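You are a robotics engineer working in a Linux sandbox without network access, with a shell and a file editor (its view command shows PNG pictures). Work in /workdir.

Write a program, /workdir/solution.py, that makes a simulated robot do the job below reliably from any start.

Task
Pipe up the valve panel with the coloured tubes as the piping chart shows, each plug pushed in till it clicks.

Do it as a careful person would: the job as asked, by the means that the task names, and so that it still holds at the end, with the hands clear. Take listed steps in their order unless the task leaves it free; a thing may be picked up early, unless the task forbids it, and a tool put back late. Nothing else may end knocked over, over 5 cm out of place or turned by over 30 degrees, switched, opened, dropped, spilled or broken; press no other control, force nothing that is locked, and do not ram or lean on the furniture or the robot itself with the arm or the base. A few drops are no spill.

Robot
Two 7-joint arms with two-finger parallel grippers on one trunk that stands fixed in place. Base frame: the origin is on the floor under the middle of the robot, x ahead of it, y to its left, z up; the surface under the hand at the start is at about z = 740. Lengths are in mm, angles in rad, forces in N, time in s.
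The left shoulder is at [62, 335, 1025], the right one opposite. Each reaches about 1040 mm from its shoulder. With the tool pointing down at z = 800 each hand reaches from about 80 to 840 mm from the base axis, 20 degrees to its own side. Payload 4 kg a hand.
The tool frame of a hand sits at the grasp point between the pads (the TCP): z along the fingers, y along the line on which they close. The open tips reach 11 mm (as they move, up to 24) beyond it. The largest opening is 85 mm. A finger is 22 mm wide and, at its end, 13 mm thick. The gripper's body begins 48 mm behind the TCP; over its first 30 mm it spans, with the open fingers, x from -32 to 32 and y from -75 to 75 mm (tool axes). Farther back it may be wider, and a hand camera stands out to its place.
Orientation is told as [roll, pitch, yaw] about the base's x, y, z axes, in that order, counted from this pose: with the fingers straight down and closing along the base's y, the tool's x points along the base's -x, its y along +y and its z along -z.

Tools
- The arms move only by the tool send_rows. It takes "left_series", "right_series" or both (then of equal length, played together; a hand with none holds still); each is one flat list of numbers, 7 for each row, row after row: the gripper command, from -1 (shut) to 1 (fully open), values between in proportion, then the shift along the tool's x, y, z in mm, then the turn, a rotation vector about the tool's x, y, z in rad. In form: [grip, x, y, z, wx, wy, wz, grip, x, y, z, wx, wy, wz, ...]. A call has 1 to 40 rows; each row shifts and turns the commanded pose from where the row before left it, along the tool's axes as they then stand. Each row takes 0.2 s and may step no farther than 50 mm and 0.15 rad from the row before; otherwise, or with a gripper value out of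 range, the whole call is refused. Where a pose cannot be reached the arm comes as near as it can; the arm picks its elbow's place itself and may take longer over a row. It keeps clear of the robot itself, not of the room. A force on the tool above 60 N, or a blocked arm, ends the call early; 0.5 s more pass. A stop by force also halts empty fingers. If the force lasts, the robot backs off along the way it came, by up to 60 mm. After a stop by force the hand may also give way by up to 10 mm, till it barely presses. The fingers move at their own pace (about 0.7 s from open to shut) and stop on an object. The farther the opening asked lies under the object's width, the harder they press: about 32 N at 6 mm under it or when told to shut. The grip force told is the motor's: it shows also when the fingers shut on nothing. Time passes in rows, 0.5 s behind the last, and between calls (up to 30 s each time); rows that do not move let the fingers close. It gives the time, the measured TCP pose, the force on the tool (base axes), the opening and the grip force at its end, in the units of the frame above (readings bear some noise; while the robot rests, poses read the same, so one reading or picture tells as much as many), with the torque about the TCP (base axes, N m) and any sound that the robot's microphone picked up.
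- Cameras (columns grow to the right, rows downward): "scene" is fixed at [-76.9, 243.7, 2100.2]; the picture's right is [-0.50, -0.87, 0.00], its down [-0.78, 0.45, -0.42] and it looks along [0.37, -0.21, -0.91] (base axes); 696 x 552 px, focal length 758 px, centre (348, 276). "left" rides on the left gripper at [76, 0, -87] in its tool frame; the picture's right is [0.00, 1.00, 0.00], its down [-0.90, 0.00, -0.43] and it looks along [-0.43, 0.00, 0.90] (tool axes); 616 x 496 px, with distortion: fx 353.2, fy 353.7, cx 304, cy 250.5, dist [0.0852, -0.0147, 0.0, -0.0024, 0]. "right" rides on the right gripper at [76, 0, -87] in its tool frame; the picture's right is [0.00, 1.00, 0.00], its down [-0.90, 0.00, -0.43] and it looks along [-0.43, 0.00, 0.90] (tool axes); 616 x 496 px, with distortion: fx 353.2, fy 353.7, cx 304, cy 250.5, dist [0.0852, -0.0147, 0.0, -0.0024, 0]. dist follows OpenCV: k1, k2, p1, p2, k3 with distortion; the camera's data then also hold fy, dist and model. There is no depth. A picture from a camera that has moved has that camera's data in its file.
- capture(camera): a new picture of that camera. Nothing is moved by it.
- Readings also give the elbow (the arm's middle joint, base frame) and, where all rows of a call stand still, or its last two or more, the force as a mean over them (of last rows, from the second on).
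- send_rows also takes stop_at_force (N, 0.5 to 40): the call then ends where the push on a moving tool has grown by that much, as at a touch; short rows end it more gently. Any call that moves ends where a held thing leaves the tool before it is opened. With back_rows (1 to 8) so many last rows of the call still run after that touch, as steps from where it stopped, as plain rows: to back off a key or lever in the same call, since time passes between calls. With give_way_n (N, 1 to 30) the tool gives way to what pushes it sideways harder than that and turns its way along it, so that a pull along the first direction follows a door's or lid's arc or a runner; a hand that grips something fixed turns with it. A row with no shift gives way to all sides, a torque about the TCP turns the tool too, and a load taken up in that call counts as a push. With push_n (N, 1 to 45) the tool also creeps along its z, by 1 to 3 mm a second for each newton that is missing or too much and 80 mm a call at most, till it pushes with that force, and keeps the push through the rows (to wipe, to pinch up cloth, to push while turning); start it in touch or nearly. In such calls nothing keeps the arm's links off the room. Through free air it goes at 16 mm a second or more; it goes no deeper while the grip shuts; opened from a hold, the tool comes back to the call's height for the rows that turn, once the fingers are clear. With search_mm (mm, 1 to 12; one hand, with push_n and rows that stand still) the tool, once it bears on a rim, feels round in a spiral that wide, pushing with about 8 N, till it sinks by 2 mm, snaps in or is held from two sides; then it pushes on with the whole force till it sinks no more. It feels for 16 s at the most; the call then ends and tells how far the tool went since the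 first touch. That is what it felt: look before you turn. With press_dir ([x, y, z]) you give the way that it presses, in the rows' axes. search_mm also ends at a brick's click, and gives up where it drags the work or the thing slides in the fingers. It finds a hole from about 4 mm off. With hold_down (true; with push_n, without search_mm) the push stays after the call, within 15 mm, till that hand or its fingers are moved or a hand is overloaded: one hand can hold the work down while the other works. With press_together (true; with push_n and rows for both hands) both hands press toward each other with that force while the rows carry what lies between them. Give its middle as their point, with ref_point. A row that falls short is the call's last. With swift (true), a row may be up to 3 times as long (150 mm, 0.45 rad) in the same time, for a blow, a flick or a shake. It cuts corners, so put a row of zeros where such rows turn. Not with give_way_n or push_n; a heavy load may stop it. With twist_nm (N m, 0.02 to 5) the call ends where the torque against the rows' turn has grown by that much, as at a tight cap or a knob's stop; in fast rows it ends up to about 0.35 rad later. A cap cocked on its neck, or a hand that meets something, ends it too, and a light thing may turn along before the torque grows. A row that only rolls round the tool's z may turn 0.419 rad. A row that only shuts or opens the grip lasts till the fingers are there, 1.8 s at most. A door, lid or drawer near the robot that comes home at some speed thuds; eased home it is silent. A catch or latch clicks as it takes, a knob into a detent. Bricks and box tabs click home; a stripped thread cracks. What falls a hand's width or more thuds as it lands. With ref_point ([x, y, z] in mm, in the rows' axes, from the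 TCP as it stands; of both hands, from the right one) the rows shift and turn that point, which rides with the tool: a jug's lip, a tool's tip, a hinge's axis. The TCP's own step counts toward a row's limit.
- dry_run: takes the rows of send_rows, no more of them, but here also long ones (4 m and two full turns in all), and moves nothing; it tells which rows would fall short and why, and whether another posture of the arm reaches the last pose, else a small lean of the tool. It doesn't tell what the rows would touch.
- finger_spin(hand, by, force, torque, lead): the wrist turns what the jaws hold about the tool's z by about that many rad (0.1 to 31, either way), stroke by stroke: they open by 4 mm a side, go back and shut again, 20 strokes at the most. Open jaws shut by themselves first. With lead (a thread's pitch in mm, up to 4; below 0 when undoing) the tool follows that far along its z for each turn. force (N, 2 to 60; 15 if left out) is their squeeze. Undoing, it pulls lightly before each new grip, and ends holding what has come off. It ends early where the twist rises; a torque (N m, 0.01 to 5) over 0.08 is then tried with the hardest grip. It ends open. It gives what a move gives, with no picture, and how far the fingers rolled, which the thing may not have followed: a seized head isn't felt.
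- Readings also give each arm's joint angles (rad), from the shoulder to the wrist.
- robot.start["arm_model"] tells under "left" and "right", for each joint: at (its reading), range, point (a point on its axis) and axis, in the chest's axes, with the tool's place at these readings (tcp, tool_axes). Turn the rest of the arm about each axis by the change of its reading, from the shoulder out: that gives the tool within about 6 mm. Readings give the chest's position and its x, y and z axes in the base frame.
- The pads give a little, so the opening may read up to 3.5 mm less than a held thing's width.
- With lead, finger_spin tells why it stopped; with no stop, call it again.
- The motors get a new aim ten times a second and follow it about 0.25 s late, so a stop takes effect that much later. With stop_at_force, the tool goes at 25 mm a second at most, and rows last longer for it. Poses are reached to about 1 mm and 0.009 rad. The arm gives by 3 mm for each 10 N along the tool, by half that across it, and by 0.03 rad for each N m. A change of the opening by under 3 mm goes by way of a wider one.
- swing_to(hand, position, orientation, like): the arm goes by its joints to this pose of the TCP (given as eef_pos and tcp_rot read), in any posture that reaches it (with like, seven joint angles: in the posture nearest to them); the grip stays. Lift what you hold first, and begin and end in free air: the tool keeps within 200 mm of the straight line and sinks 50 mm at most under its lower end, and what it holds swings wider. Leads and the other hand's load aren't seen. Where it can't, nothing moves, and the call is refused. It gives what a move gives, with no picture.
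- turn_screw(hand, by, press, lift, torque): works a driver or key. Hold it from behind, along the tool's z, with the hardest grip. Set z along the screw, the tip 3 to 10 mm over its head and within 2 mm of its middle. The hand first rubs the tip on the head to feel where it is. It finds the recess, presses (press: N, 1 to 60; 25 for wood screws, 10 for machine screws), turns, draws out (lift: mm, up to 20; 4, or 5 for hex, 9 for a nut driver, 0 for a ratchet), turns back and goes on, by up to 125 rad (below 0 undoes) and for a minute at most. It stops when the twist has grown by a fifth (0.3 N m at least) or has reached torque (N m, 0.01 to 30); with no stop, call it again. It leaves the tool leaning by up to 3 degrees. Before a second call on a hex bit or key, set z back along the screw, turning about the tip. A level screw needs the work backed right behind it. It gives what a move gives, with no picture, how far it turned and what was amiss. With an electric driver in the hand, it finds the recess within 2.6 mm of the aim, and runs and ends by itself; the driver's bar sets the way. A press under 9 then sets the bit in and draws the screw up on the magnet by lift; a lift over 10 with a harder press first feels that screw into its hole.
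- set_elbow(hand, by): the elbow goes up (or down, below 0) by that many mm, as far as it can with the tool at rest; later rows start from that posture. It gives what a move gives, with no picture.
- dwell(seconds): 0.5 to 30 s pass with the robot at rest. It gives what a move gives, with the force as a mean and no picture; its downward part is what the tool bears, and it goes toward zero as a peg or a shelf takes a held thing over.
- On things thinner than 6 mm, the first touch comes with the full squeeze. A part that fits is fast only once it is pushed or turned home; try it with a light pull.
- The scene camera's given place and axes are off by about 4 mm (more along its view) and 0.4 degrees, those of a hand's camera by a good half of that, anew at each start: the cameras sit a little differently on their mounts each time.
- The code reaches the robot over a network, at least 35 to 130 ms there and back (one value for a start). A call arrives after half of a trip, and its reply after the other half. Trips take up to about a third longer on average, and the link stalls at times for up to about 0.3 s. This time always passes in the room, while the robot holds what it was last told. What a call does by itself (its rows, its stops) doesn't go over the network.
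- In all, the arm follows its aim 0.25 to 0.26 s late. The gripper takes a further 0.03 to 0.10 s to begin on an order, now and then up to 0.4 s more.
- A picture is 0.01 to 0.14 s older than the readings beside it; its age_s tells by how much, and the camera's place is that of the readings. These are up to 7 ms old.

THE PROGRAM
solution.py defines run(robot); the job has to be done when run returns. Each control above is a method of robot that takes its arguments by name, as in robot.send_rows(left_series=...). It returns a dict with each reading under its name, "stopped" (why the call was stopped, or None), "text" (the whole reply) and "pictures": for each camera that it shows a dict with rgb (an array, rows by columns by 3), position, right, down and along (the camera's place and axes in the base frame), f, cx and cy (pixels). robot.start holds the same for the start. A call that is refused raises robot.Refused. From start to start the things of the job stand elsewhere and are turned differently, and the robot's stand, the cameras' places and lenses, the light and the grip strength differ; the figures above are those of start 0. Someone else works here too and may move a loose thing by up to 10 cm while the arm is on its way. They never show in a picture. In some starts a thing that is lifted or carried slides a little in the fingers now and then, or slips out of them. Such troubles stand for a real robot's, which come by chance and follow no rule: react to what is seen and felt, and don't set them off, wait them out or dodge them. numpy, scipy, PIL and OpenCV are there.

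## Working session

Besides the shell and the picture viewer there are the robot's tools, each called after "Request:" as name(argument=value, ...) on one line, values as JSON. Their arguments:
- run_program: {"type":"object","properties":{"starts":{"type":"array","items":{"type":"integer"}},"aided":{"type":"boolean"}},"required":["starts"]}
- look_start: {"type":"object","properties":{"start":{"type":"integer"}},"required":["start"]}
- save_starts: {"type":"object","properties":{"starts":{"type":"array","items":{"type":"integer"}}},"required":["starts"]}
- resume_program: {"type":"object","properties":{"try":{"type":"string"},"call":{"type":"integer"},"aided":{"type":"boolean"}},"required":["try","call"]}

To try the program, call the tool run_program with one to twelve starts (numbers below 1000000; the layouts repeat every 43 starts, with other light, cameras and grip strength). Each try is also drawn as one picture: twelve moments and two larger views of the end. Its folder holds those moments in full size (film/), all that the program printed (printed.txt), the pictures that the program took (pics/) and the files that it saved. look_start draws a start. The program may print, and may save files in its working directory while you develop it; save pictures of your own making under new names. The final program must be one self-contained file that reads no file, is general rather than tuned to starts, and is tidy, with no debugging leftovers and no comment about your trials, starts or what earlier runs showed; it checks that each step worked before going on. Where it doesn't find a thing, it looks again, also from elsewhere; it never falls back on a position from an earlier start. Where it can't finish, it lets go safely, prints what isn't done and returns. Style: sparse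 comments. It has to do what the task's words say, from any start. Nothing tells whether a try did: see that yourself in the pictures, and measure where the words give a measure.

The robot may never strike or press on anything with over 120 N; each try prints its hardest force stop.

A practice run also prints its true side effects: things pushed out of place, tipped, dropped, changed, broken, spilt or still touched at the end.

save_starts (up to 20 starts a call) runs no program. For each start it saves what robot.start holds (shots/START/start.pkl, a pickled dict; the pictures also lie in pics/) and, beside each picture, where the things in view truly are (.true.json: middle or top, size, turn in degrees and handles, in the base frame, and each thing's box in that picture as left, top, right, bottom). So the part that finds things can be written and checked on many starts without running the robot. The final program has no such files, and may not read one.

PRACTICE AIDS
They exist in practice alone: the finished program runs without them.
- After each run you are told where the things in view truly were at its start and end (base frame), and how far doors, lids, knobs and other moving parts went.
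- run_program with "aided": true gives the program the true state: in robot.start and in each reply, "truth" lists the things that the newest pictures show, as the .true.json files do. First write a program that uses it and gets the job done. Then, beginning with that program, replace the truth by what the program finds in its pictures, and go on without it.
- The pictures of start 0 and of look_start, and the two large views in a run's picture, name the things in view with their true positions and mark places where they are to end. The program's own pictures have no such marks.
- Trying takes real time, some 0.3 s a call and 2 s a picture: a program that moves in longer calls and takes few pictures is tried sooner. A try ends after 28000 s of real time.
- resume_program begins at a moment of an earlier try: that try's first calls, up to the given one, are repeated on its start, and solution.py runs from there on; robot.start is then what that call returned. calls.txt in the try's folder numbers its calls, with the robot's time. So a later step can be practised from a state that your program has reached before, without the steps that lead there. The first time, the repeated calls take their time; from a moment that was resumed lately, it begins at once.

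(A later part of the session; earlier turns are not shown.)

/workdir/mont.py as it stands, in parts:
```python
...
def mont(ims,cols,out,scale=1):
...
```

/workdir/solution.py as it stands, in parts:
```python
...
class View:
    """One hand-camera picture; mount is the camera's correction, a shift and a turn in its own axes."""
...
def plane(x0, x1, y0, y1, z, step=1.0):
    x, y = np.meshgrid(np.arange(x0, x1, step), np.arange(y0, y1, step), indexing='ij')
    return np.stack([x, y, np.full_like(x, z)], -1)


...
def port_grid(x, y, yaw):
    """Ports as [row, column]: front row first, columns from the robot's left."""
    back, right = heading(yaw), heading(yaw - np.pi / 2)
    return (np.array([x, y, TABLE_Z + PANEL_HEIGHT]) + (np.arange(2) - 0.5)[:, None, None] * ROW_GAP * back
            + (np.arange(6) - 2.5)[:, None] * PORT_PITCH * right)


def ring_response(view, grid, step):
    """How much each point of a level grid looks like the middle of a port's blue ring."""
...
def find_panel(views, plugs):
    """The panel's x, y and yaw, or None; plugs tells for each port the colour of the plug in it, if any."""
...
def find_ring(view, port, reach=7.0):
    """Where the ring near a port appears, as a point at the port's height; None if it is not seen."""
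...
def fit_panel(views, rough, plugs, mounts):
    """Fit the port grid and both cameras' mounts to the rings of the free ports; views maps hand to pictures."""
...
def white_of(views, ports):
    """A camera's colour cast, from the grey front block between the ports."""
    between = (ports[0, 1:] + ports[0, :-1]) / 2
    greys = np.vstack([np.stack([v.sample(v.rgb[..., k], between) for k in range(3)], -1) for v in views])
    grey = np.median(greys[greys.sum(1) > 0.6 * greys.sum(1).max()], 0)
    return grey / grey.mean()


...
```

View /workdir/runs/048_start34/film.png

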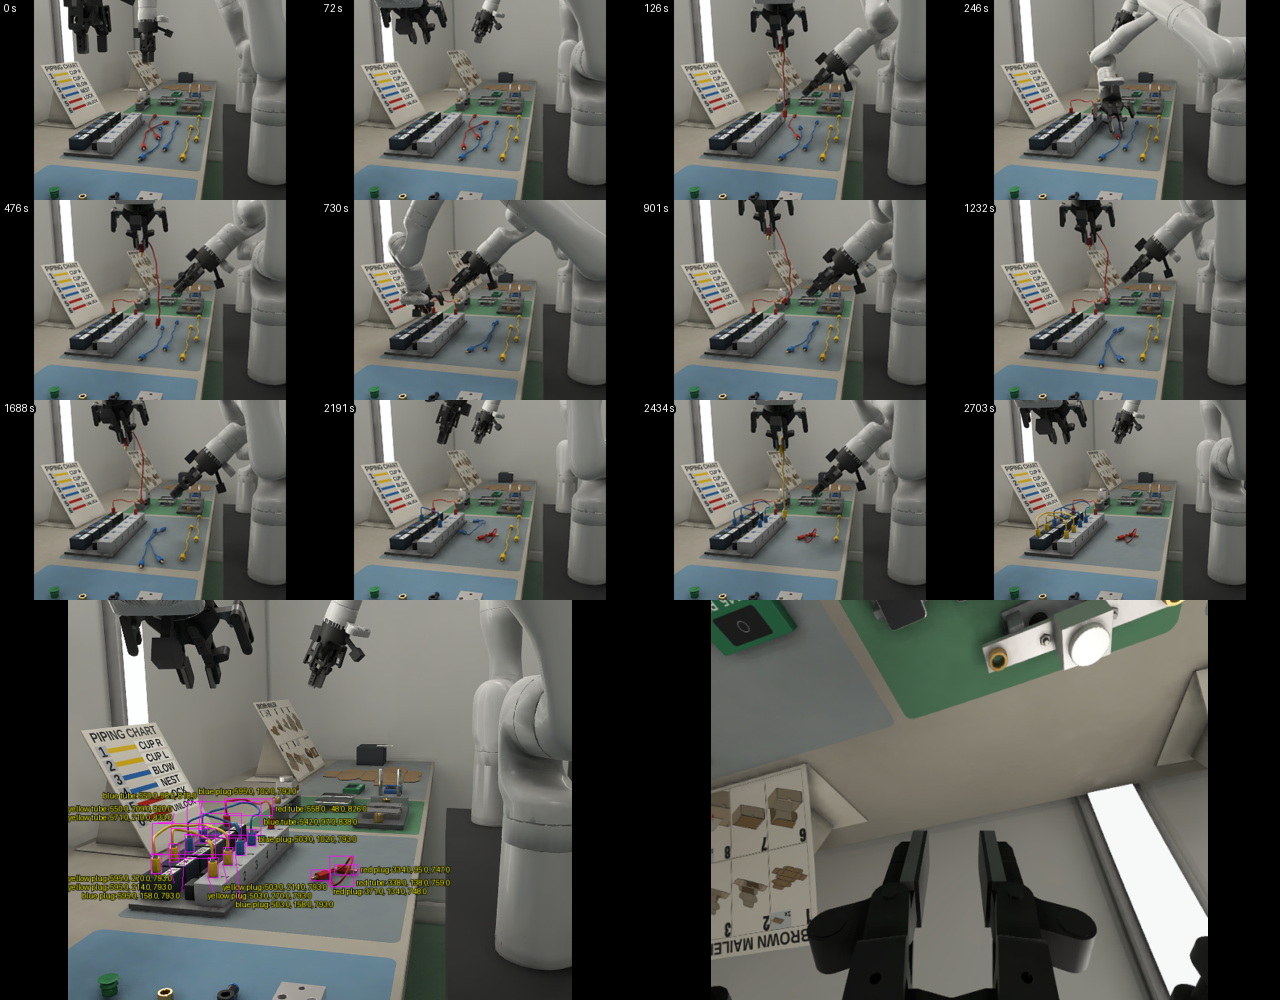

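```bash
cd /workdir; head -5 runs/048_start34/calls.txt | cut -c1-250; wc -l runs/048_start34/calls.txt; ls runs/048_start34/pics | wc -l; ls runs/048_start34/pics | head -8; awk 'NR>1' runs/048_start34/calls.txt | sed -n 200,330p | cut -c1-150
```

```text
1 0.1 s dry_run
2 2.2 s send_rows
3 5.1 s swing_to
4 10.4 s swing_to
5 10.5 s dry_run
2583 runs/048_start34/calls.txt
710
000_left.json
000_left.png
000_right.json
000_right.png
000_scene.json
000_scene.png
011_left.json
011_left.png
201 259.6 s dry_run
202 264.6 s send_rows
203 266.2 s dwell
204 266.4 s capture
205 266.5 s capture
206 269.4 s dry_run
207 271.3 s send_rows
208 272.4 s dwell
209 272.6 s capture
210 272.7 s capture
211 276.8 s dwell
212 276.9 s capture
213 277.1 s capture
214 279.1 s dry_run
215 281.0 s send_rows
216 282.2 s dwell
217 282.3 s capture
218 284.9 s dry_run
219 287.1 s send_rows
220 288.9 s send_rows
221 289.1 s dry_run
222 291.7 s send_rows
223 291.9 s dry_run
224 294.7 s send_rows
225 294.9 s dry_run
226 297.4 s send_rows
227 298.5 s dwell
228 298.6 s capture
229 298.8 s dry_run
230 300.8 s send_rows
231 302.0 s dwell
232 302.1 s capture
233 302.3 s capture
234 302.9 s dry_run
235 303.7 s send_rows
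236 304.9 s dwell
237 305.0 s capture
238 305.2 s capture
239 305.9 s dry_run
240 306.8 s send_rows
241 308.6 s send_rows
242 310.0 s send_rows
243 311.5 s send_rows
244 312.9 s send_rows
245 314.4 s send_rows
246 315.9 s send_rows
247 317.3 s send_rows
248 318.8 s send_rows
249 320.2 s send_rows
250 321.7 s send_rows
251 323.2 s send_rows
252 324.6 s send_rows
253 325.9 s send_rows
254 327.1 s dwell
255 327.2 s capture
256 327.4 s capture
257 329.7 s send_rows
258 329.8 s dry_run
259 330.7 s send_rows
260 331.8 s dwell
261 332.0 s capture
262 332.1 s capture
263 332.7 s dry_run
264 333.6 s send_rows
265 334.8 s dwell
266 334.9 s capture
267 335.0 s capture
268 335.7 s dry_run
269 336.6 s send_rows
270 338.4 s send_rows
271 339.9 s send_rows
272 341.4 s send_rows
273 342.8 s send_rows
274 344.1 s send_rows
275 345.8 s send_rows
276 345.9 s dry_run
277 346.7 s send_rows
278 347.9 s dwell
279 348.0 s capture
280 348.2 s capture
281 348.7 s dry_run
282 349.5 s send_rows
283 350.7 s dwell
284 350.8 s capture
285 351.0 s capture
286 351.8 s dry_run
287 352.6 s send_rows
288 354.5 s send_rows
289 355.9 s send_rows
290 357.4 s send_rows
291 358.9 s send_rows
292 360.1 s send_rows
293 361.7 s send_rows
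294 361.9 s dry_run
295 362.8 s send_rows
296 363.9 s dwell
297 364.1 s capture
298 364.2 s capture
299 364.9 s dry_run
300 365.7 s send_rows
301 367.6 s send_rows
302 369.0 s send_rows
303 370.5 s send_rows
304 371.9 s send_rows
305 373.4 s send_rows
306 374.8 s send_rows
307 376.3 s send_rows
308 377.8 s send_rows
309 379.2 s send_rows
310 380.7 s send_rows
311 382.2 s send_rows
312 383.6 s send_rows
313 384.9 s send_rows
314 386.0 s dwell
315 386.2 s capture
316 386.4 s capture
317 388.3 s send_rows
318 389.3 s send_rows
319 390.4 s send_rows
320 391.4 s send_rows
321 391.6 s dry_run
322 393.6 s send_rows
323 393.8 s dry_run
324 393.9 s dry_run
325 398.0 s send_rows
326 401.6 s swing_to
327 401.7 s dry_run
328 404.8 s send_rows
329 404.9 s dry_run
330 405.1 s dry_run
331 409.0 s send_rows
```

```bash
cd /workdir; cat dev/view.py dev/panel.py; cat mont.py
```

```text
FINGER_ROW = 275


class View:
    """One hand-camera picture; mount is the camera's correction, a shift and a turn in its own axes."""

    def __init__(self, picture, mount=np.zeros(6), white=np.ones(3)):
        self.rgb = (picture['rgb'] / white).astype(np.float32)
        u, _, v = np.linalg.svd(np.column_stack([picture['right'], picture['down'], picture['along']]))
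        self.given = np.array(picture['position'], float), u @ v
        self.focal = np.array([picture['f'], picture.get('fy', picture['f'])])
        self.centre = np.array([picture['cx'], picture['cy']], float)
        self.lens = np.array(picture.get('dist', np.zeros(5)), float)
        self.remount(mount)

    def remount(self, mount):
        self.eye = self.given[0] + self.given[1] @ mount[:3]
        self.axes = self.given[1] @ rotation(mount[3:])

    def project(self, points):
        c = (points - self.eye) @ self.axes
        depth = np.maximum(c[..., 2], 1e-3)
        x, y = np.clip(c[..., 0] / depth, -1.5, 1.5), np.clip(c[..., 1] / depth, -1.5, 1.5)
        k1, k2, p1, p2, k3 = self.lens
        r = x * x + y * y
        g = 1 + r * (k1 + r * (k2 + r * k3))
        bent = np.stack([x * g + 2 * p1 * x * y + p2 * (r + 2 * x * x), y * g + p1 * (r + 2 * y * y) + 2 * p2 * x * y], -1)
        return bent * self.focal + self.centre

    def sample(self, image, points, outside=0.0):
        """The image's values where the points project."""
        pixels = self.project(points)
        return ndimage.map_coordinates(image, [pixels[..., 1], pixels[..., 0]], order=1, cval=outside)

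    def rays(self, pixels):
        x = cv2.undistortPoints(((pixels - self.centre) / self.focal).reshape(-1, 1, 2), np.eye(3), self.lens)[:, 0]
        d = np.c_[x, np.ones(len(x))] @ self.axes.T
        return d / np.linalg.norm(d, axis=1)[:, None]

    def likeness(self, colour):
        """Per pixel, from 0 to 1, how well it matches a tube colour or the pins' brass."""
        r, g, b = np.moveaxis(self.rgb, 2, 0)
        value, low, high = {
            'red': lambda: ((r - np.maximum(g, b)) / (r + 20), 0.22, 0.42),
            'blue': lambda: (np.minimum(b - r, 2.5 * (b - g)) / (b + 20), 0.33, 0.48),
            'yellow': lambda: (np.minimum(g - b, 2 * (r - b)) / (r + 20), 0.2, 0.42),
            'brass': lambda: (np.minimum(r - b, 1.6 * (g - b)) / (r + 20), 0.16, 0.34),
        }[colour]()
        return np.clip((value - low) / (high - low), 0, 1)

    def blueness(self):
        r, g, b = np.moveaxis(self.rgb, 2, 0)
        return (b - r) / (r + g + b + 60)


def plane(x0, x1, y0, y1, z, step=1.0):
    x, y = np.meshgrid(np.arange(x0, x1, step), np.arange(y0, y1, step), indexing='ij')
    return np.stack([x, y, np.full_like(x, z)], -1)


TABLE_Z = 740.0
PANEL_HEIGHT, PORT_PITCH, ROW_GAP = 46.0, 56.0, 92.0


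def port_grid(x, y, yaw):
    """Ports as [row, column]: front row first, columns from the robot's left."""
    back, right = heading(yaw), heading(yaw - np.pi / 2)
    return (np.array([x, y, TABLE_Z + PANEL_HEIGHT]) + (np.arange(2) - 0.5)[:, None, None] * ROW_GAP * back
            + (np.arange(6) - 2.5)[:, None] * PORT_PITCH * right)


def ring_response(view, grid, step):
    """How much each point of a level grid looks like the middle of a port's blue ring."""
    k = np.arange(-int(12 / step), int(12 / step) + 1) * step
    r = np.hypot(*np.meshgrid(k, k))
    ring, inner, outer = (np.clip((half - abs(r - mid)) / step + 0.5, 0, 1) for mid, half in ((7, 1.3), (0, 4.5), (10.8, 1.2)))
    blue = view.sample(view.blueness(), grid).astype(np.float32)
    ring, inner, outer = (cv2.filter2D(blue, -1, (m / m.sum()).astype(np.float32)) for m in (ring, inner, outer))
    return ring - np.maximum(outer, (inner + outer) / 2)


def plug_response(view, grid, colour):
    """How much each point of a level grid looks like a port with a plug of this colour in it."""
    paint = view.sample(view.likeness(colour), grid + 14 * UP).astype(np.float32)
    return 0.08 * cv2.morphologyEx(paint, cv2.MORPH_OPEN, cv2.getStructuringElement(cv2.MORPH_ELLIPSE, (9, 9)))


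def find_panel(views, plugs):
    """The panel's x, y and yaw, or None; plugs tells for each port the colour of the plug in it, if any."""
    grid = plane(300, 850, -450, 450, TABLE_Z + PANEL_HEIGHT)
    maps, peaks = {}, {}
    for plug in set(plugs):
        layers = [plug_response(v, grid, plug) if plug else ndimage.maximum_filter(ring_response(v, grid, 1.0), 5) for v in views]
        maps[plug] = smooth = ndimage.gaussian_filter(np.max(layers, 0), 3 if plug else 2)
        peaks[plug] = grid[(smooth == ndimage.maximum_filter(smooth, 15)) & (smooth > 0.025)][:, :2]
    best, found = 0, None
    for yaw in np.radians(np.arange(-45, 45.1, 0.5)):
        layout = port_grid(0, 0, yaw).reshape(12, 3)[:, :2]
        middles = np.vstack([peaks[plug] - offset for plug, offset in zip(plugs, layout)])
        score = sum(np.minimum(ndimage.map_coordinates(maps[plug], (middles + offset - grid[0, 0, :2]).T, order=1), 0.08)
                    for plug, offset in zip(plugs, layout))
        if len(score) and score.max() > best:
            best, found = score.max(), np.r_[middles[score.argmax()], yaw]
    if found is None:
        return None
    seen = [maps[plug][tuple((port - grid[0, 0])[:2].astype(int))] > 0.03 if plug else any(find_ring(v, port, 12) is not None for v in views)
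            for plug, port in zip(plugs, port_grid(*found).reshape(12, 3))]
    return found if sum(seen) >= 11 else None


def find_ring(view, port, reach=7.0):
    """Where the ring near a port appears, as a point at the port's height; None if it is not seen."""
    step, half = 0.5, reach + 13
    grid = plane(port[0] - half, port[0] + half, port[1] - half, port[1] + half, port[2], step)
    response = ring_response(view, grid, step)
    response[np.linalg.norm(grid - port, axis=2) > reach] = 0
    weight = np.maximum(0, response - 0.8 * response.max())
    seen = (grid * weight[..., None]).sum((0, 1)) / max(weight.sum(), 1e-9)
    return seen if response.max() > 0.035 and np.linalg.norm(seen - port) < reach - 1 else None


def fit_panel(views, rough, plugs, mounts):
    """Fit the port grid and both cameras' mounts to the rings of the free ports; views maps hand to pictures."""
    ports = port_grid(*rough).reshape(12, 3)
    sightings = []
    for k, hand in enumerate(views):
        for view in views[hand]:
            rings = {i: find_ring(view, port, 12) for i, port in enumerate(ports) if not plugs[i]}
            rings = {i: view.project(ring) for i, ring in rings.items() if ring is not None}
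            if rings:
                sightings.append((k, view, list(rings), np.array(list(rings.values()))))
    mount_error, reading_error = np.repeat([2.0, 0.004], 3), np.repeat([0.7, 0.002], 3)
    known = np.array([mounts[hand] for hand in views])
    spread = np.r_[10, 10, 0.05, np.tile(mount_error, 2), np.tile(reading_error, len(sightings))]

    def misfit(x):
        grid, errors, offsets = port_grid(*(rough + x[:3])).reshape(12, 3), [x / spread], x[3:].reshape(-1, 6)
        for i, (k, view, which, pixels) in enumerate(sightings):
            view.remount(known[k] + offsets[k] + offsets[2 + i])
            errors.append(np.arcsinh((view.project(grid[which]) - pixels) / 0.5).ravel())
        return np.concatenate(errors)

    x = optimize.least_squares(misfit, np.zeros(len(spread)), x_scale=spread).x
    return rough + x[:3], dict(zip(views, known + x[3:15].reshape(2, 6)))


def white_of(views, ports):
    """A camera's colour cast, from the grey front block between the ports."""
    between = (ports[0, 1:] + ports[0, :-1]) / 2
    greys = np.vstack([np.stack([v.sample(v.rgb[..., k], between) for k in range(3)], -1) for v in views])
    grey = np.median(greys[greys.sum(1) > 0.6 * greys.sum(1).max()], 0)
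    return grey / grey.mean()
import cv2,numpy as np,sys
def mont(ims,cols,out,scale=1):
    h=max(i.shape[0] for i in ims);w=max(i.shape[1] for i in ims)
    rows=(len(ims)+cols-1)//cols
    M=np.zeros((rows*h,cols*w,3),np.uint8)
    for k,i in enumerate(ims):
        if i.ndim==2: i=cv2.cvtColor(i,cv2.COLOR_GRAY2BGR)
        M[k//cols*h:k//cols*h+i.shape[0],k%cols*w:k%cols*w+i.shape[1]]=i
    if scale!=1: M=cv2.resize(M,None,fx=scale,fy=scale,interpolation=cv2.INTER_CUBIC if scale>1 else cv2.INTER_AREA)
    cv2.imwrite(out,M)
if __name__=='__main__':
    mont([cv2.imread(f) for f in sys.argv[4:]],int(sys.argv[2]),sys.argv[1],float(sys.argv[3]))
```

```bash
cd /workdir; ls runs/048_start34/pics | grep png | sed 's/.png//' | tr '\n' ' ' | cut -c1-1500; sed -n 331,480p runs/048_start34/calls.txt | awk '{printf "%s:%s:%s ", $1,$2,$4}'; cat runs/048_start34/pics/232_*.json | head -50
```

```text
000_left 000_right 000_scene 011_left 018_left 023_left 028_left 033_left 041_right 046_right 051_right 055_right 066_left 072_left 077_left 086_left 1004_left 1010_left 1015_left 1024_left 1039_left 1044_left 104_left 1053_left 105_right 1069_left 1074_left 1083_left 1098_left 1103_left 110_left 111_right 1123_left 1128_left 1134_left 1139_left 113_left 1148_left 114_right 1164_left 1169_left 1176_left 1191_left 1192_right 119_right 1221_left 1222_right 1224_left 1225_right 1257_left 1258_right 1260_left 1261_right 1267_right 1280_right 1284_left 1285_right 1316_left 1321_left 1327_left 132_right 1332_left 1341_left 1356_left 1361_left 136_left 1370_left 137_right 1386_left 1391_left 1399_left 1426_left 1427_right 1454_left 1455_right 1457_left 1458_right 1486_left 1487_right 1489_left 1490_right 1499_right 1512_right 1516_left 1517_right 1549_left 1554_left 1560_left 1565_left 1574_left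 1589_left 1594_left 1603_left 1619_left 1624_left 1633_left 163_left 1648_left 1653_left 1660_left 1675_left 1676_right 168_right 169_left 1703_left 1704_right 1706_left 1707_right 1709_left 1710_right 1739_left 1740_right 1742_left 1743_right 1766_left 1767_right 1769_left 1770_right 1781_right 1812_left 1813_right 1844_left 1845_right 1847_left 1848_right 1878_left 1879_right 1881_left 1882_right 1894_right 1921_left 1926_left 1934_left 1949_left 1950_right 1954_left 1955_right 1957_left 1958_right 1962_right 1973_right 1977_left 1978_right 197_left 1982_left 1983_right 2014_left 2019_left
331:409.0:send_rows 332:409.1:dry_run 333:411.0:send_rows 334:414.0:swing_to 335:414.1:dry_run 336:418.6:send_rows 337:419.7:send_rows 338:419.8:dry_run 339:422.0:send_rows 340:422.1:dry_run 341:422.3:dry_run 342:427.4:send_rows 343:427.6:dry_run 344:427.7:dry_run 345:432.6:send_rows 346:433.8:dwell 347:433.9:capture 348:434.2:dry_run 349:434.3:dry_run 350:436.6:send_rows 351:437.8:dwell 352:437.9:capture 353:438.8:dry_run 354:439.0:dry_run 355:439.1:dry_run 356:439.3:dry_run 357:443.6:send_rows 358:444.7:dwell 359:444.9:capture 360:445.2:dry_run 361:447.3:send_rows 362:449.3:send_rows 363:450.2:send_rows 364:451.3:send_rows 365:451.4:dry_run 366:451.6:dry_run 367:455.7:send_rows 368:455.8:dry_run 369:456.0:dry_run 370:461.3:send_rows 371:461.4:dry_run 372:462.7:send_rows 373:462.9:dry_run 374:465.0:send_rows 375:465.1:dry_run 376:465.2:dry_run 377:467.1:send_rows 378:467.3:dry_run 379:468.2:send_rows 380:468.4:dry_run 381:468.5:dry_run 382:470.6:send_rows 383:470.7:dry_run 384:475.8:send_rows 385:477.4:dwell 386:477.6:capture 387:477.7:capture 388:480.0:dry_run 389:480.1:dry_run 390:480.3:dry_run 391:480.4:dry_run 392:480.6:dry_run 393:480.7:dry_run 394:480.9:dry_run 395:481.1:dry_run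 396:481.2:dry_run 397:481.4:dry_run 398:481.5:dry_run 399:481.7:dry_run 400:481.8:dry_run 401:484.5:send_rows 402:485.6:dwell 403:485.8:capture 404:485.9:capture 405:489.7:dwell 406:489.8:capture 407:490.0:capture 408:491.8:dry_run 409:493.7:send_rows 410:494.8:dwell 411:495.0:capture 412:495.2:capture 413:499.2:dwell 414:499.4:capture 415:499.6:capture 416:502.2:dry_run 417:502.4:dry_run 418:502.6:dry_run 419:505.0:send_rows 420:506.2:dwell 421:506.3:capture 422:510.9:dry_run 423:511.1:dry_run 424:514.6:send_rows 425:515.8:send_rows 426:516.0:dry_run 427:518.6:send_rows 428:518.8:dry_run 429:521.6:send_rows 430:521.8:dry_run 431:524.3:send_rows 432:525.5:dwell 433:525.6:capture 434:525.8:dry_run 435:527.9:send_rows 436:529.0:dwell 437:529.1:capture 438:529.3:capture 439:529.6:dry_run 440:532.9:send_rows 441:533.9:send_rows 442:534.0:dry_run 443:536.4:send_rows 444:537.3:send_rows 445:537.4:dry_run 446:539.5:send_rows 447:539.6:dry_run 448:539.8:dry_run 449:542.4:send_rows 450:542.6:dry_run 451:543.5:send_rows 452:543.7:dry_run 453:543.8:dry_run 454:547.7:send_rows 455:547.8:dry_run 456:552.3:send_rows 457:553.4:send_rows 458:553.5:dry_run 459:555.6:send_rows 460:555.8:dry_run 461:555.9:dry_run 462:561.0:send_rows 463:561.1:dry_run 464:561.3:dry_run 465:566.3:send_rows 466:567.5:dwell 467:567.6:capture 468:567.9:dry_run 469:568.0:dry_run 470:570.3:send_rows 471:571.5:dwell 472:571.6:capture 473:572.6:dry_run 474:572.8:dry_run 475:573.0:dry_run 476:575.2:send_rows 477:576.6:dwell 478:576.7:capture 479:576.9:dry_run 480:577.1:dry_run cat: 'runs/048_start34/pics/232_*.json': No such file or directory
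```

```bash
cd /workdir; ls runs/048_start34/pics | grep png | sed 's/.png//' | sort -n | awk -F_ '$1>150 && $1<800' | tr '\n' ' '
```

```text
163_left 168_right 169_left 197_left 202_left 207_left 213_left 220_left 237_left 238_right 242_left 243_right 246_left 247_right 251_right 263_right 267_left 268_right 272_left 273_right 292_left 293_right 298_left 299_right 303_left 304_right 317_left 318_right 322_left 323_right 336_left 337_right 355_left 356_right 389_left 394_left 401_left 430_left 431_right 447_left 448_right 450_left 451_right 455_left 456_right 458_left 459_right 466_right 478_right 483_left 484_right 514_left 519_left 525_left 530_left 540_left 555_left 560_left 568_left 583_left 584_right 619_left 620_right 622_left 623_right 655_left 656_right 658_left 659_right 666_right 679_right 683_left 684_right 688_left 689_right 693_left 694_right 706_left 707_right 711_left 712_right 716_left 717_right 729_left 730_right 734_left 735_right 747_left 748_right 759_left 760_right 771_left 772_right 
```

```bash
cd /workdir; cat > pm.py <<'E'
import sys,glob,cv2
from mont import mont
d=sys.argv[1]; ims=[]
for a in sys.argv[4:]:
    for f in glob.glob(f'runs/{d}/pics/{int(a):03d}_*.png'):
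        im=cv2.imread(f); cv2.putText(im,f.split('/')[-1][:-4],(4,16),0,.55,(0,255,255),1); ims.append(im)
mont(ims,int(sys.argv[2]),'v/a.png',float(sys.argv[3]))
E
python3 pm.py 048_start34 4 0.7 263 267 268 272 273 292 293 298 299 317 318 355 356 478 483 484
```

```text
(no output)
```

View /workdir/v/a.png

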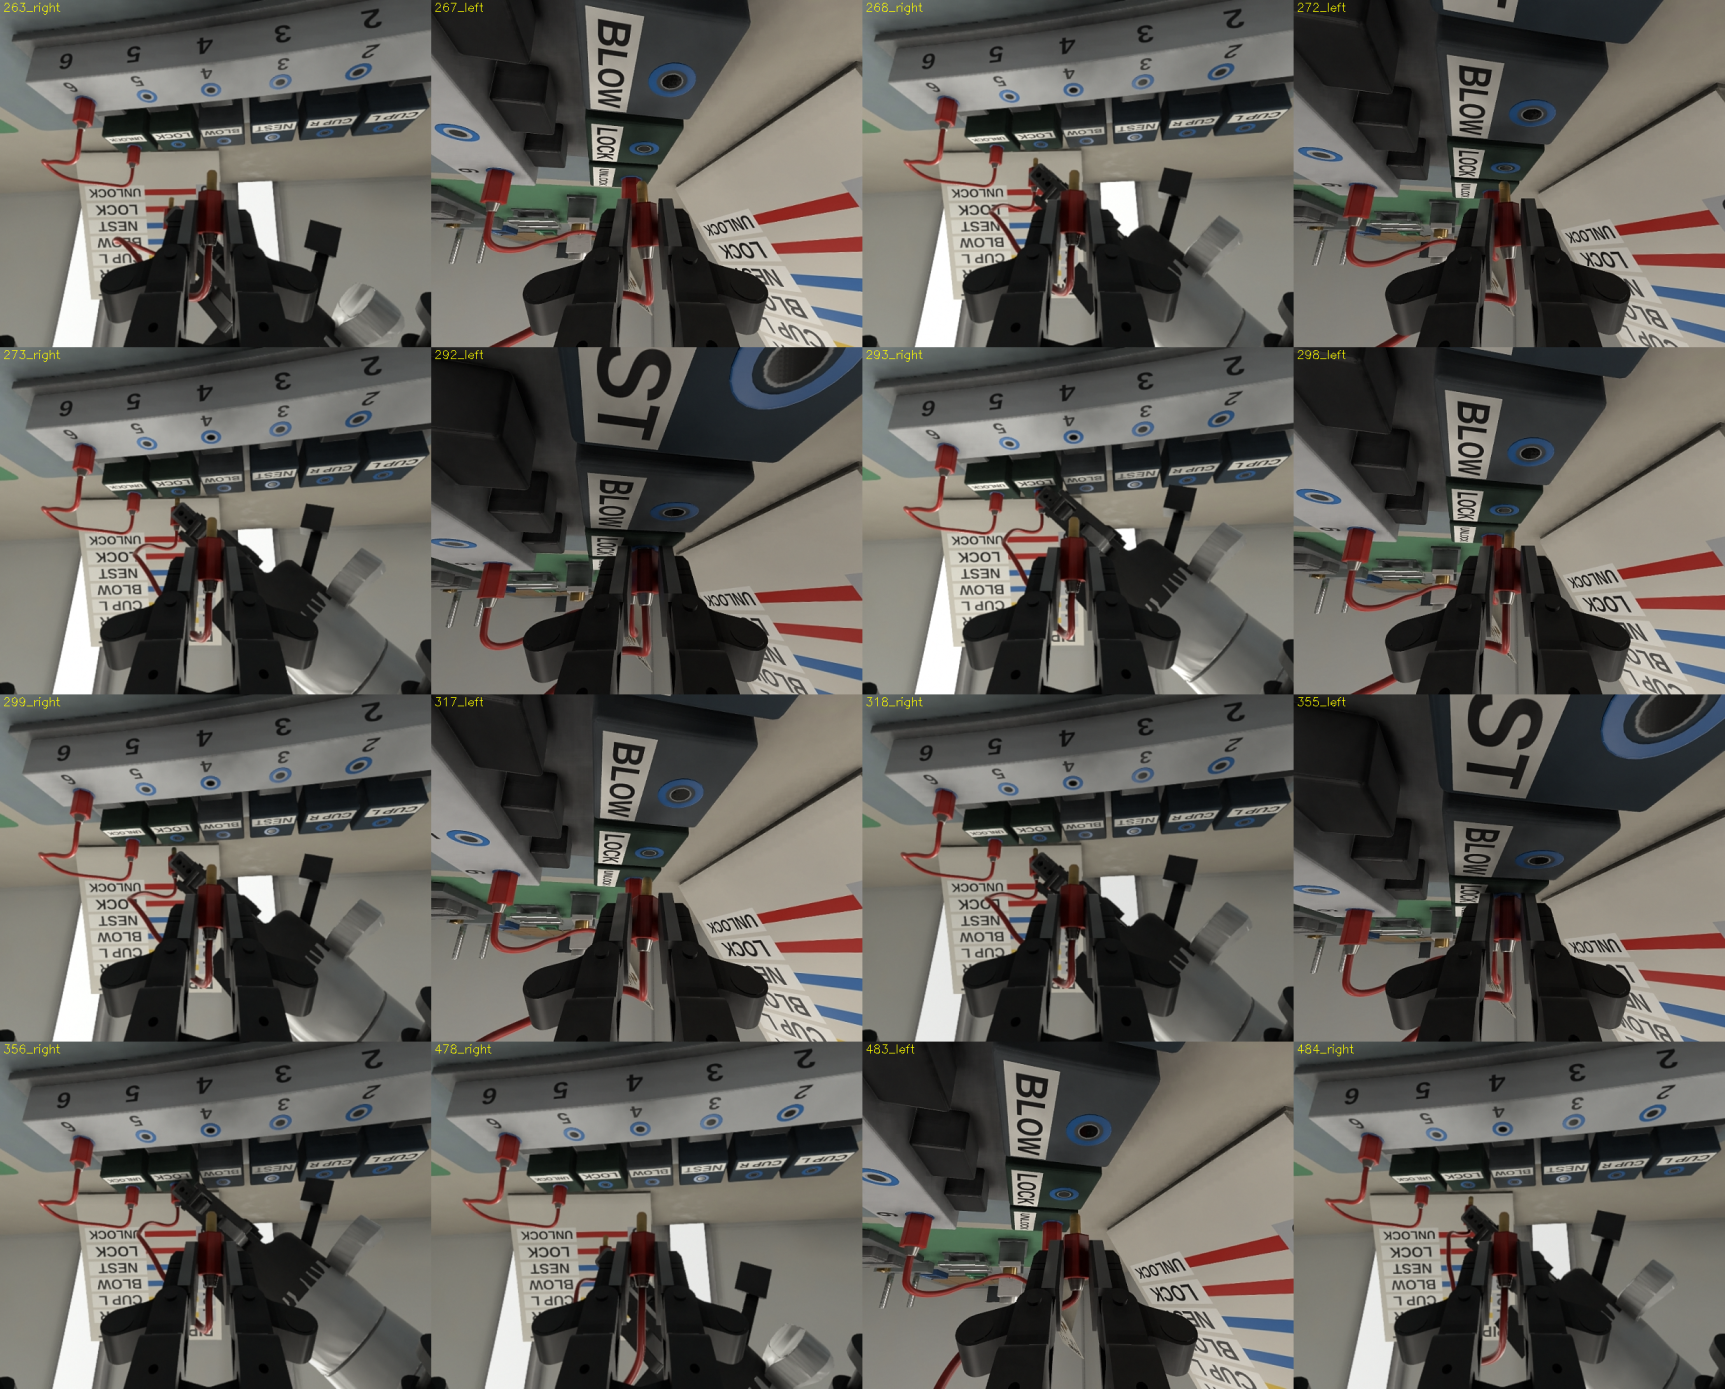

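```bash
cd /workdir; cat runs/048_start34/pics/483_left.json | tr -d '\n ' | cut -c1-900; echo; cat > rp.py <<'E'
import sys,glob,json,cv2,numpy as np,importlib.util
def load(path='solution.py'):
    s=importlib.util.spec_from_file_location('sol',path); m=importlib.util.module_from_spec(s); s.loader.exec_module(m); return m
def pic(d,n):
    f=glob.glob(f'runs/{d}/pics/{int(n):03d}_*.png')[0]
    j=json.load(open(f[:-4]+'.json')); j['rgb']=cv2.imread(f)[...,::-1].copy(); return f[:-4].split('_')[-1],j
def names(d):
    return sorted((int(f.split('/')[-1].split('_')[0]),f[:-4].split('_')[-1]) for f in glob.glob(f'runs/{d}/pics/*.png'))
def survey(S,d):
    ns=[n for n in names(d) if n[0]>0]
    views={'left':[],'right':[]}
    for n,h in ns:
        if h=='left' and views['right']: break
        views[h].append(S.View(pic(d,n)[1]))
    plugs=np.full(12,None)
    rough=S.find_panel(views['left'][:2],plugs)
    panel,mount=S.fit_panel(views,rough,plugs,{h:np.zeros(6) for h in views})
    ports=S.port_grid(*panel)
    return panel,mount,ports,{h:S.white_of(views[h],ports) for h in views}
E
cat > t34.py <<'E'
from rp import *
S=load('final_048.py'); d='048_start34'
panel,mount,ports,white=survey(S,d)
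print(panel,mount,white)
def resp(view,port,reach=7):
    step, half = 0.5, reach + 13
    grid = S.plane(port[0] - half, port[0] + half, port[1] - half, port[1] + half, port[2], step)
    r = S.ring_response(view, grid, step); r[np.linalg.norm(grid - port, axis=2) > reach] = 0
    i=np.unravel_index(r.argmax(),r.shape); return round(float(r.max()),3),(grid[i]-port)[:2].round(1).tolist()
for n in (267,268,272,273,292,293,298,299,303,304,317,318,322,323,336,337,355,356,483,484):
    h,p=pic(d,n); v=S.View(p,mount[h],white[h])
    print(n,h,resp(v,ports[1,4]),S.find_ring(v,ports[1,4]) is not None,'|',resp(v,ports[1,3]),resp(v,ports[0,4]),resp(v,ports[0,3]))
E
python3 t34.py
```

```text
{"position":[573.8,180.2,847.5],"right":[0.9795,0.2015,0.0077],"down":[0.0617,-0.3353,0.94],"along":[0.192,-0.9203,-0.3409],"f":353.2,"cx":304.0,"cy":250.5,"fy":353.7,"dist":[0.0852,-0.0147,0.0,-0.0024,0],"model":"radial","age_s":0.052}

[5.53532235e+02 1.31849739e+02 2.26614016e-02] {'left': array([-5.37687734e-01,  5.31809044e-01,  2.76044695e+00, -2.00865425e-03,
        3.51548172e-03,  1.33926813e-04]), 'right': array([ 1.52104949e+00, -1.02348765e+00, -5.87362347e+00,  1.26680745e-03,
        1.69219364e-03, -2.00454631e-04])} {'left': array([1.0136249, 1.0016688, 0.9847064], dtype=float32), 'right': array([1.0106701, 1.0064523, 0.9828778], dtype=float32)}
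267 left (0.217, [1.0, 2.5]) True | (0.217, [1.0, 2.0]) (0.245, [2.0, 2.5]) (0.0, [6.5, -2.5])
268 right (0.108, [-3.5, 0.5]) True | (0.061, [-4.0, 0.0]) (0.155, [-2.5, 0.5]) (0.175, [-2.5, 0.5])
272 left (0.187, [-1.0, 2.0]) True | (0.219, [-0.5, 1.5]) (0.22, [-0.5, 2.0]) (0.0, [6.0, -3.5])
273 right (0.106, [-3.5, 0.5]) True | (0.059, [-3.5, 0.0]) (0.155, [-2.5, 0.5]) (0.181, [-2.5, 0.5])
292 left (0.086, [1.5, 0.0]) True | (0.181, [1.0, 0.5]) (0.172, [0.5, 0.0]) (0.0, [6.5, -2.5])
293 right (0.043, [-5.0, 0.5]) True | (0.048, [-4.5, 0.0]) (0.156, [-2.5, 0.5]) (0.191, [-2.5, 0.5])
298 left (0.193, [-2.0, 0.5]) True | (0.224, [-1.0, 0.5]) (0.228, [-2.0, 1.5]) (0.0, [6.5, -2.0])
299 right (0.106, [-5.5, 0.0]) True | (0.063, [-5.5, -1.0]) (0.153, [-4.5, 0.5]) (0.179, [-4.5, 0.0])
303 left (0.192, [-2.0, 2.0]) True | (0.215, [-1.5, 1.5]) (0.227, [-0.5, 3.0]) (0.0, [6.5, 1.0])
304 right (0.105, [-5.5, 0.0]) True | (0.061, [-5.5, -1.0]) (0.154, [-4.5, 0.5]) (0.179, [-4.5, 0.0])
317 left (0.195, [-1.5, -2.0]) True | (0.203, [-1.0, -1.0]) (0.237, [-2.5, -1.0]) (0.0, [5.0, 4.5])
318 right (0.108, [-5.5, 0.0]) True | (0.061, [-5.5, -1.0]) (0.153, [-4.5, 0.5]) (0.175, [-4.5, 0.0])
322 left (0.19, [-2.0, 1.5]) True | (0.21, [-1.5, 1.0]) (0.228, [-1.5, 2.0]) (0.0, [6.0, 3.5])
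323 right (0.106, [-5.5, 0.0]) True | (0.061, [-5.5, -1.0]) (0.154, [-4.5, 0.5]) (0.18, [-4.5, 0.0])
336 left (0.199, [-2.0, -3.0]) True | (0.215, [-2.0, -1.5]) (0.238, [-4.0, -2.5]) (0.0, [6.0, 3.5])
337 right (0.107, [-5.5, 0.0]) True | (0.063, [-5.5, -1.0]) (0.152, [-4.5, 0.5]) (0.177, [-4.5, 0.0])
355 left (0.077, [-2.5, 0.0]) True | (0.182, [-2.0, 0.0]) (0.172, [-2.5, 0.0]) (0.0, [5.5, -4.0])
356 right (0.039, [-7.0, 0.0]) False | (0.051, [-6.0, -1.0]) (0.155, [-4.5, 0.5]) (0.19, [-4.5, 0.0])
483 left (0.216, [-7.0, 0.0]) False | (0.237, [-5.5, -1.0]) (0.18, [-5.5, 2.5]) (0.0, [5.5, -3.5])
484 right (0.055, [-6.5, -2.0]) False | (0.057, [-6.5, -2.5]) (0.099, [-7.0, 0.0]) (0.178, [-7.0, 0.0])
```

```bash
cd /workdir; cat > pz.py <<'E'
import sys,glob,cv2
from mont import mont
d=sys.argv[1]; ims=[]
for a in sys.argv[4:]:
    n,x,y,r=map(int,a.split(','))
    for f in glob.glob(f'runs/{d}/pics/{n:03d}_*.png'):
        im=cv2.imread(f)[max(0,y-r):y+r,max(0,x-r):x+r]; im=cv2.resize(im,(400,400),interpolation=cv2.INTER_CUBIC)
        im=(255*(im/255.)**0.65).astype('uint8')[::-1,::-1].copy()
        cv2.putText(im,f.split('/')[-1][:-4],(4,16),0,.55,(0,255,255),1); ims.append(im)
mont(ims,int(sys.argv[2]),'v/a.png',float(sys.argv[3]))
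E
python3 pz.py 048_start34 4 1 272,304,270,70 273,260,230,50 292,304,290,70 293,260,220,50 303,304,270,70 304,260,230,50 322,304,270,70 323,260,230,50 336,304,270,70 337,260,230,50 355,304,290,70 356,260,220,50
```

```text
(no output)
```

View /workdir/v/a.png

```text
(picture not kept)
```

```bash
cd /workdir; cat dev/plugs.py
```

```text
# A plug along its axis, from its middle toward the pin's tip.
BODY_BACK, BODY_FRONT, PIN_TIP = -14.5, 7.5, 20.5
BODY_RADIUS, PIN_RADIUS, COLLAR_RADIUS = 7.1, 3.0, 4.2
LYING_Z = TABLE_Z + 6.5
COLOURS = ('red', 'blue', 'yellow')


class TableMap:
    """The tubes' colours as they lie on the table, merged from some views."""

    def __init__(self, views, x0, x1, y0, y1):
        self.views, self.grid = views, plane(x0, x1, y0, y1, LYING_Z)
        rating = []
        for view in views:
            sight = np.ones(view.rgb.shape[:2], np.float32)
            sight[FINGER_ROW:] = 0.01
            down = (view.eye[2] - LYING_Z) / np.linalg.norm(self.grid - view.eye, axis=2)
            rating.append(view.sample(cv2.erode(sight, np.ones((9, 9)), borderValue=0), self.grid) * down)
        choice = np.argmax(rating, 0)
        self.layers = {c: np.choose(choice, [v.sample(v.likeness(c), self.grid) for v in views]) for c in COLOURS + ('brass',)}
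        self.layers['anything'] = np.max(list(self.layers.values()), 0)
        disc = cv2.getStructuringElement(cv2.MORPH_ELLIPSE, (11, 11))
        self.layers['plugs'] = cv2.morphologyEx(self.layers['anything'], cv2.MORPH_OPEN, disc)

    def at(self, layer, middle, yaw, along, across):
        """Values on a patch laid out from plugs' middles, along and across their axes."""
        s, w = (v.ravel() for v in np.meshgrid(along, across))
        c, n = np.cos(yaw)[..., None], np.sin(yaw)[..., None]
        x = (middle[..., 0] - self.grid[0, 0, 0])[..., None] + s * c - w * n
        y = (middle[..., 1] - self.grid[0, 0, 1])[..., None] + s * n + w * c
        return ndimage.map_coordinates(layer, [x, y], order=1)

    def plugs(self, colour):
        """(middle, yaw of the pin, score) of each lying plug of this colour."""
        paint, brass = self.layers[colour], self.layers['brass']
        thick = ndimage.gaussian_filter(paint, 4)
        peaks = (thick == ndimage.maximum_filter(thick, 7)) & (thick > 0.6)
        yaw = np.radians(np.arange(0, 360, 4.0))[:, None]
        found = []
        for peak in self.grid[peaks][np.argsort(-thick[peaks])][:40]:
            near = peak + plane(-4, 5, -4, 5, 0, 1.0).reshape(-1, 3)
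            middle = near + 3.5 * np.stack([np.cos(yaw), np.sin(yaw), 0 * yaw], -1)

            def mean(layer, along, across):
                return self.at(layer, middle, yaw, along, across).mean(-1)

            body = mean(paint, np.linspace(-13, 6, 6), [-5.5, -2, 2, 5.5])
            score = (body - 0.4 * mean(paint, np.linspace(-13, 6, 4), [-9.5, 9.5])
                     - 0.4 * mean(paint, [-17, 10.5], [-6.5, 6.5]) - 0.3 * mean(paint, [-18.5, -17], [-1, 1])
                     + 0.4 * mean(brass, [10, 13, 16, 18], [-1, 1]) + 0.3 * mean(paint, [-23, -26, -29, -32], [0])
                     - 0.15 * mean(paint, [25, 29, 33], [0]))
            i, j = np.unravel_index(score.argmax(), score.shape)
            if score[i, j] > 0.85 and body[i, j] > 0.7:
                found.append((middle[i, j], yaw[i, 0], score[i, j]))
        found.sort(key=lambda plug: -plug[2])
        return [a for i, a in enumerate(found) if all(np.linalg.norm(a[0] - b[0]) > 12 for b in found[:i])]

    def strands(self, colour):
        """(point, yaw) along the lying tubes of this colour."""
        paint = self.layers[colour]
        points = self.grid[::2, ::2][paint[::2, ::2] > 0.6]
        if not len(points):
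            return []
        yaw = np.radians(np.arange(0, 180, 7.5))[:, None]
        along = np.arange(-18, 19, 4)
        score = self.at(paint, points, yaw, along, [0]).mean(-1) - self.at(paint, points, yaw, along, [-5, 5]).mean(-1)
        return [(p, yaw[i, 0]) for p, i, best in zip(points, score.argmax(0), score.max(0)) if best > 0.6]

    def burden(self, colour, middle, yaw):
        """How much other tubes touch or cross the tube behind this plug, counting more near the plug."""
        point, course, total = middle - 20 * heading(yaw), yaw + np.pi, 0
        turns = np.linspace(-0.45, 0.45, 13)
        for weight in np.linspace(1, 0.1, 22):
            fit = self.at(self.layers[colour], point, course + turns, np.arange(3, 22, 2), [0]).mean(-1) - 0.3 * abs(turns)
            course += turns[fit.argmax()]
            point = point + 8 * heading(course)
            total += weight * self.cover('anything', point, course, [-2, 2], np.array([5.5, 7.5]))
        return total

    def cover(self, layer, middle, yaw, along, across):
        """How much of two patches, one on each side of a line, is covered."""
        return self.at(self.layers[layer], middle, np.array(yaw), along, np.r_[-across, across]).mean()


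class PlugSight:
    """The pixels of one view around a plug, to be matched with its outline."""

    def __init__(self, view, colour, middle, axis, margin, hidden=None, before=None, weights=(1, 1)):
        ends = view.project(middle + np.outer([BODY_BACK, PIN_TIP], axis))
        self.pixel = np.linalg.norm(middle - view.eye) / view.focal[0]
        reach = (BODY_RADIUS + margin) / self.pixel
        low = np.maximum(ends.min(0) - reach, 0).astype(int)
        high = np.minimum(ends.max(0) + reach, view.rgb.shape[1::-1]).astype(int)
        stride = 2 if self.pixel < 0.4 else 1
        pixels = np.mgrid[low[0]:max(high[0], low[0]):stride, low[1]:max(high[1], low[1]):stride].reshape(2, -1).T
        self.eye, self.rays = view.eye, view.rays(pixels) if len(pixels) else np.zeros((0, 3))
        keep = np.ones(len(pixels), bool) if hidden is None else ~hidden(self.eye, self.rays)
        if before is not None:
            clutter = cv2.dilate(np.maximum(before.likeness(colour), before.likeness('brass')), np.ones((3, 3)))
            keep &= clutter[pixels[:, 1], pixels[:, 0]] < 0.3
        self.rays, (u, v) = self.rays[keep], pixels[keep].T
        self.weights, self.alike = weights, 0.5 * (colour == 'yellow')
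        self.paint = view.likeness(colour)[v, u]
        self.brass = cv2.morphologyEx(view.likeness('brass'), cv2.MORPH_CLOSE, np.ones((3, 3)))[v, u]

    def outline(self, middle, axis, blur):
        """Per pixel, how much of the coloured body and of the pin shows."""
        normal = np.cross(self.rays, axis)
        cos = np.maximum(np.linalg.norm(normal, axis=1), 0.05)
        sin, offset = self.rays @ axis, self.eye - middle
        across = abs(normal @ offset) / cos
        along = (offset @ axis - sin * (self.rays @ offset)) / cos ** 2

        def cylinder(radius, start, end):
            cap = np.sqrt(np.maximum(radius ** 2 - across ** 2, 0)) * abs(sin)
            return np.minimum(radius - across, np.minimum(along - start, end - along) * cos + cap)

        tip = PIN_RADIUS - np.hypot(across, (along - np.clip(along, BODY_FRONT, PIN_TIP - PIN_RADIUS)) * cos)
        body, collar, pin = (0.5 + 0.5 * np.tanh(d / max(blur, self.pixel)) for d in (
            cylinder(BODY_RADIUS, BODY_BACK, BODY_FRONT), cylinder(COLLAR_RADIUS, -PIN_TIP, BODY_BACK), tip))
        return (body * (1 - collar), pin * (1 - body)) if offset @ axis < 0 else (body * (1 - pin), pin)

    def misfit(self, middle, axis, blur):
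        body, pin = self.outline(middle, axis, blur)
        return np.r_[self.weights[0] * (self.paint - body - self.alike * pin),
                     self.weights[1] * (self.brass - pin - (self.alike > 0) * body)]

    def match(self, middle, axis):
        """Shares of the body's and the pin's outline that show the right colour."""
        body, pin = self.outline(middle, axis, 0)
        return [seen @ share / (share.sum() + 5) for seen, share in ((self.paint, body), (self.brass, pin))]


def fit_plug(sights, place, spread, start=None):
    """Fit place(x) -> (middle, axis) to the sights, and tell the misfit; x is expected to stray from 0 by spread."""
    x = np.zeros(len(spread)) if start is None else np.array(start, float)
    for blur in (2.5, 1.2, 0.5):
        fit = optimize.least_squares(lambda x: np.concatenate([s.misfit(*place(x), blur) for s in sights] + [x / spread]),
                                     x, x_scale=spread, max_nfev=25, ftol=1e-4)
        x = fit.x
    return (*place(x), fit.cost)
```

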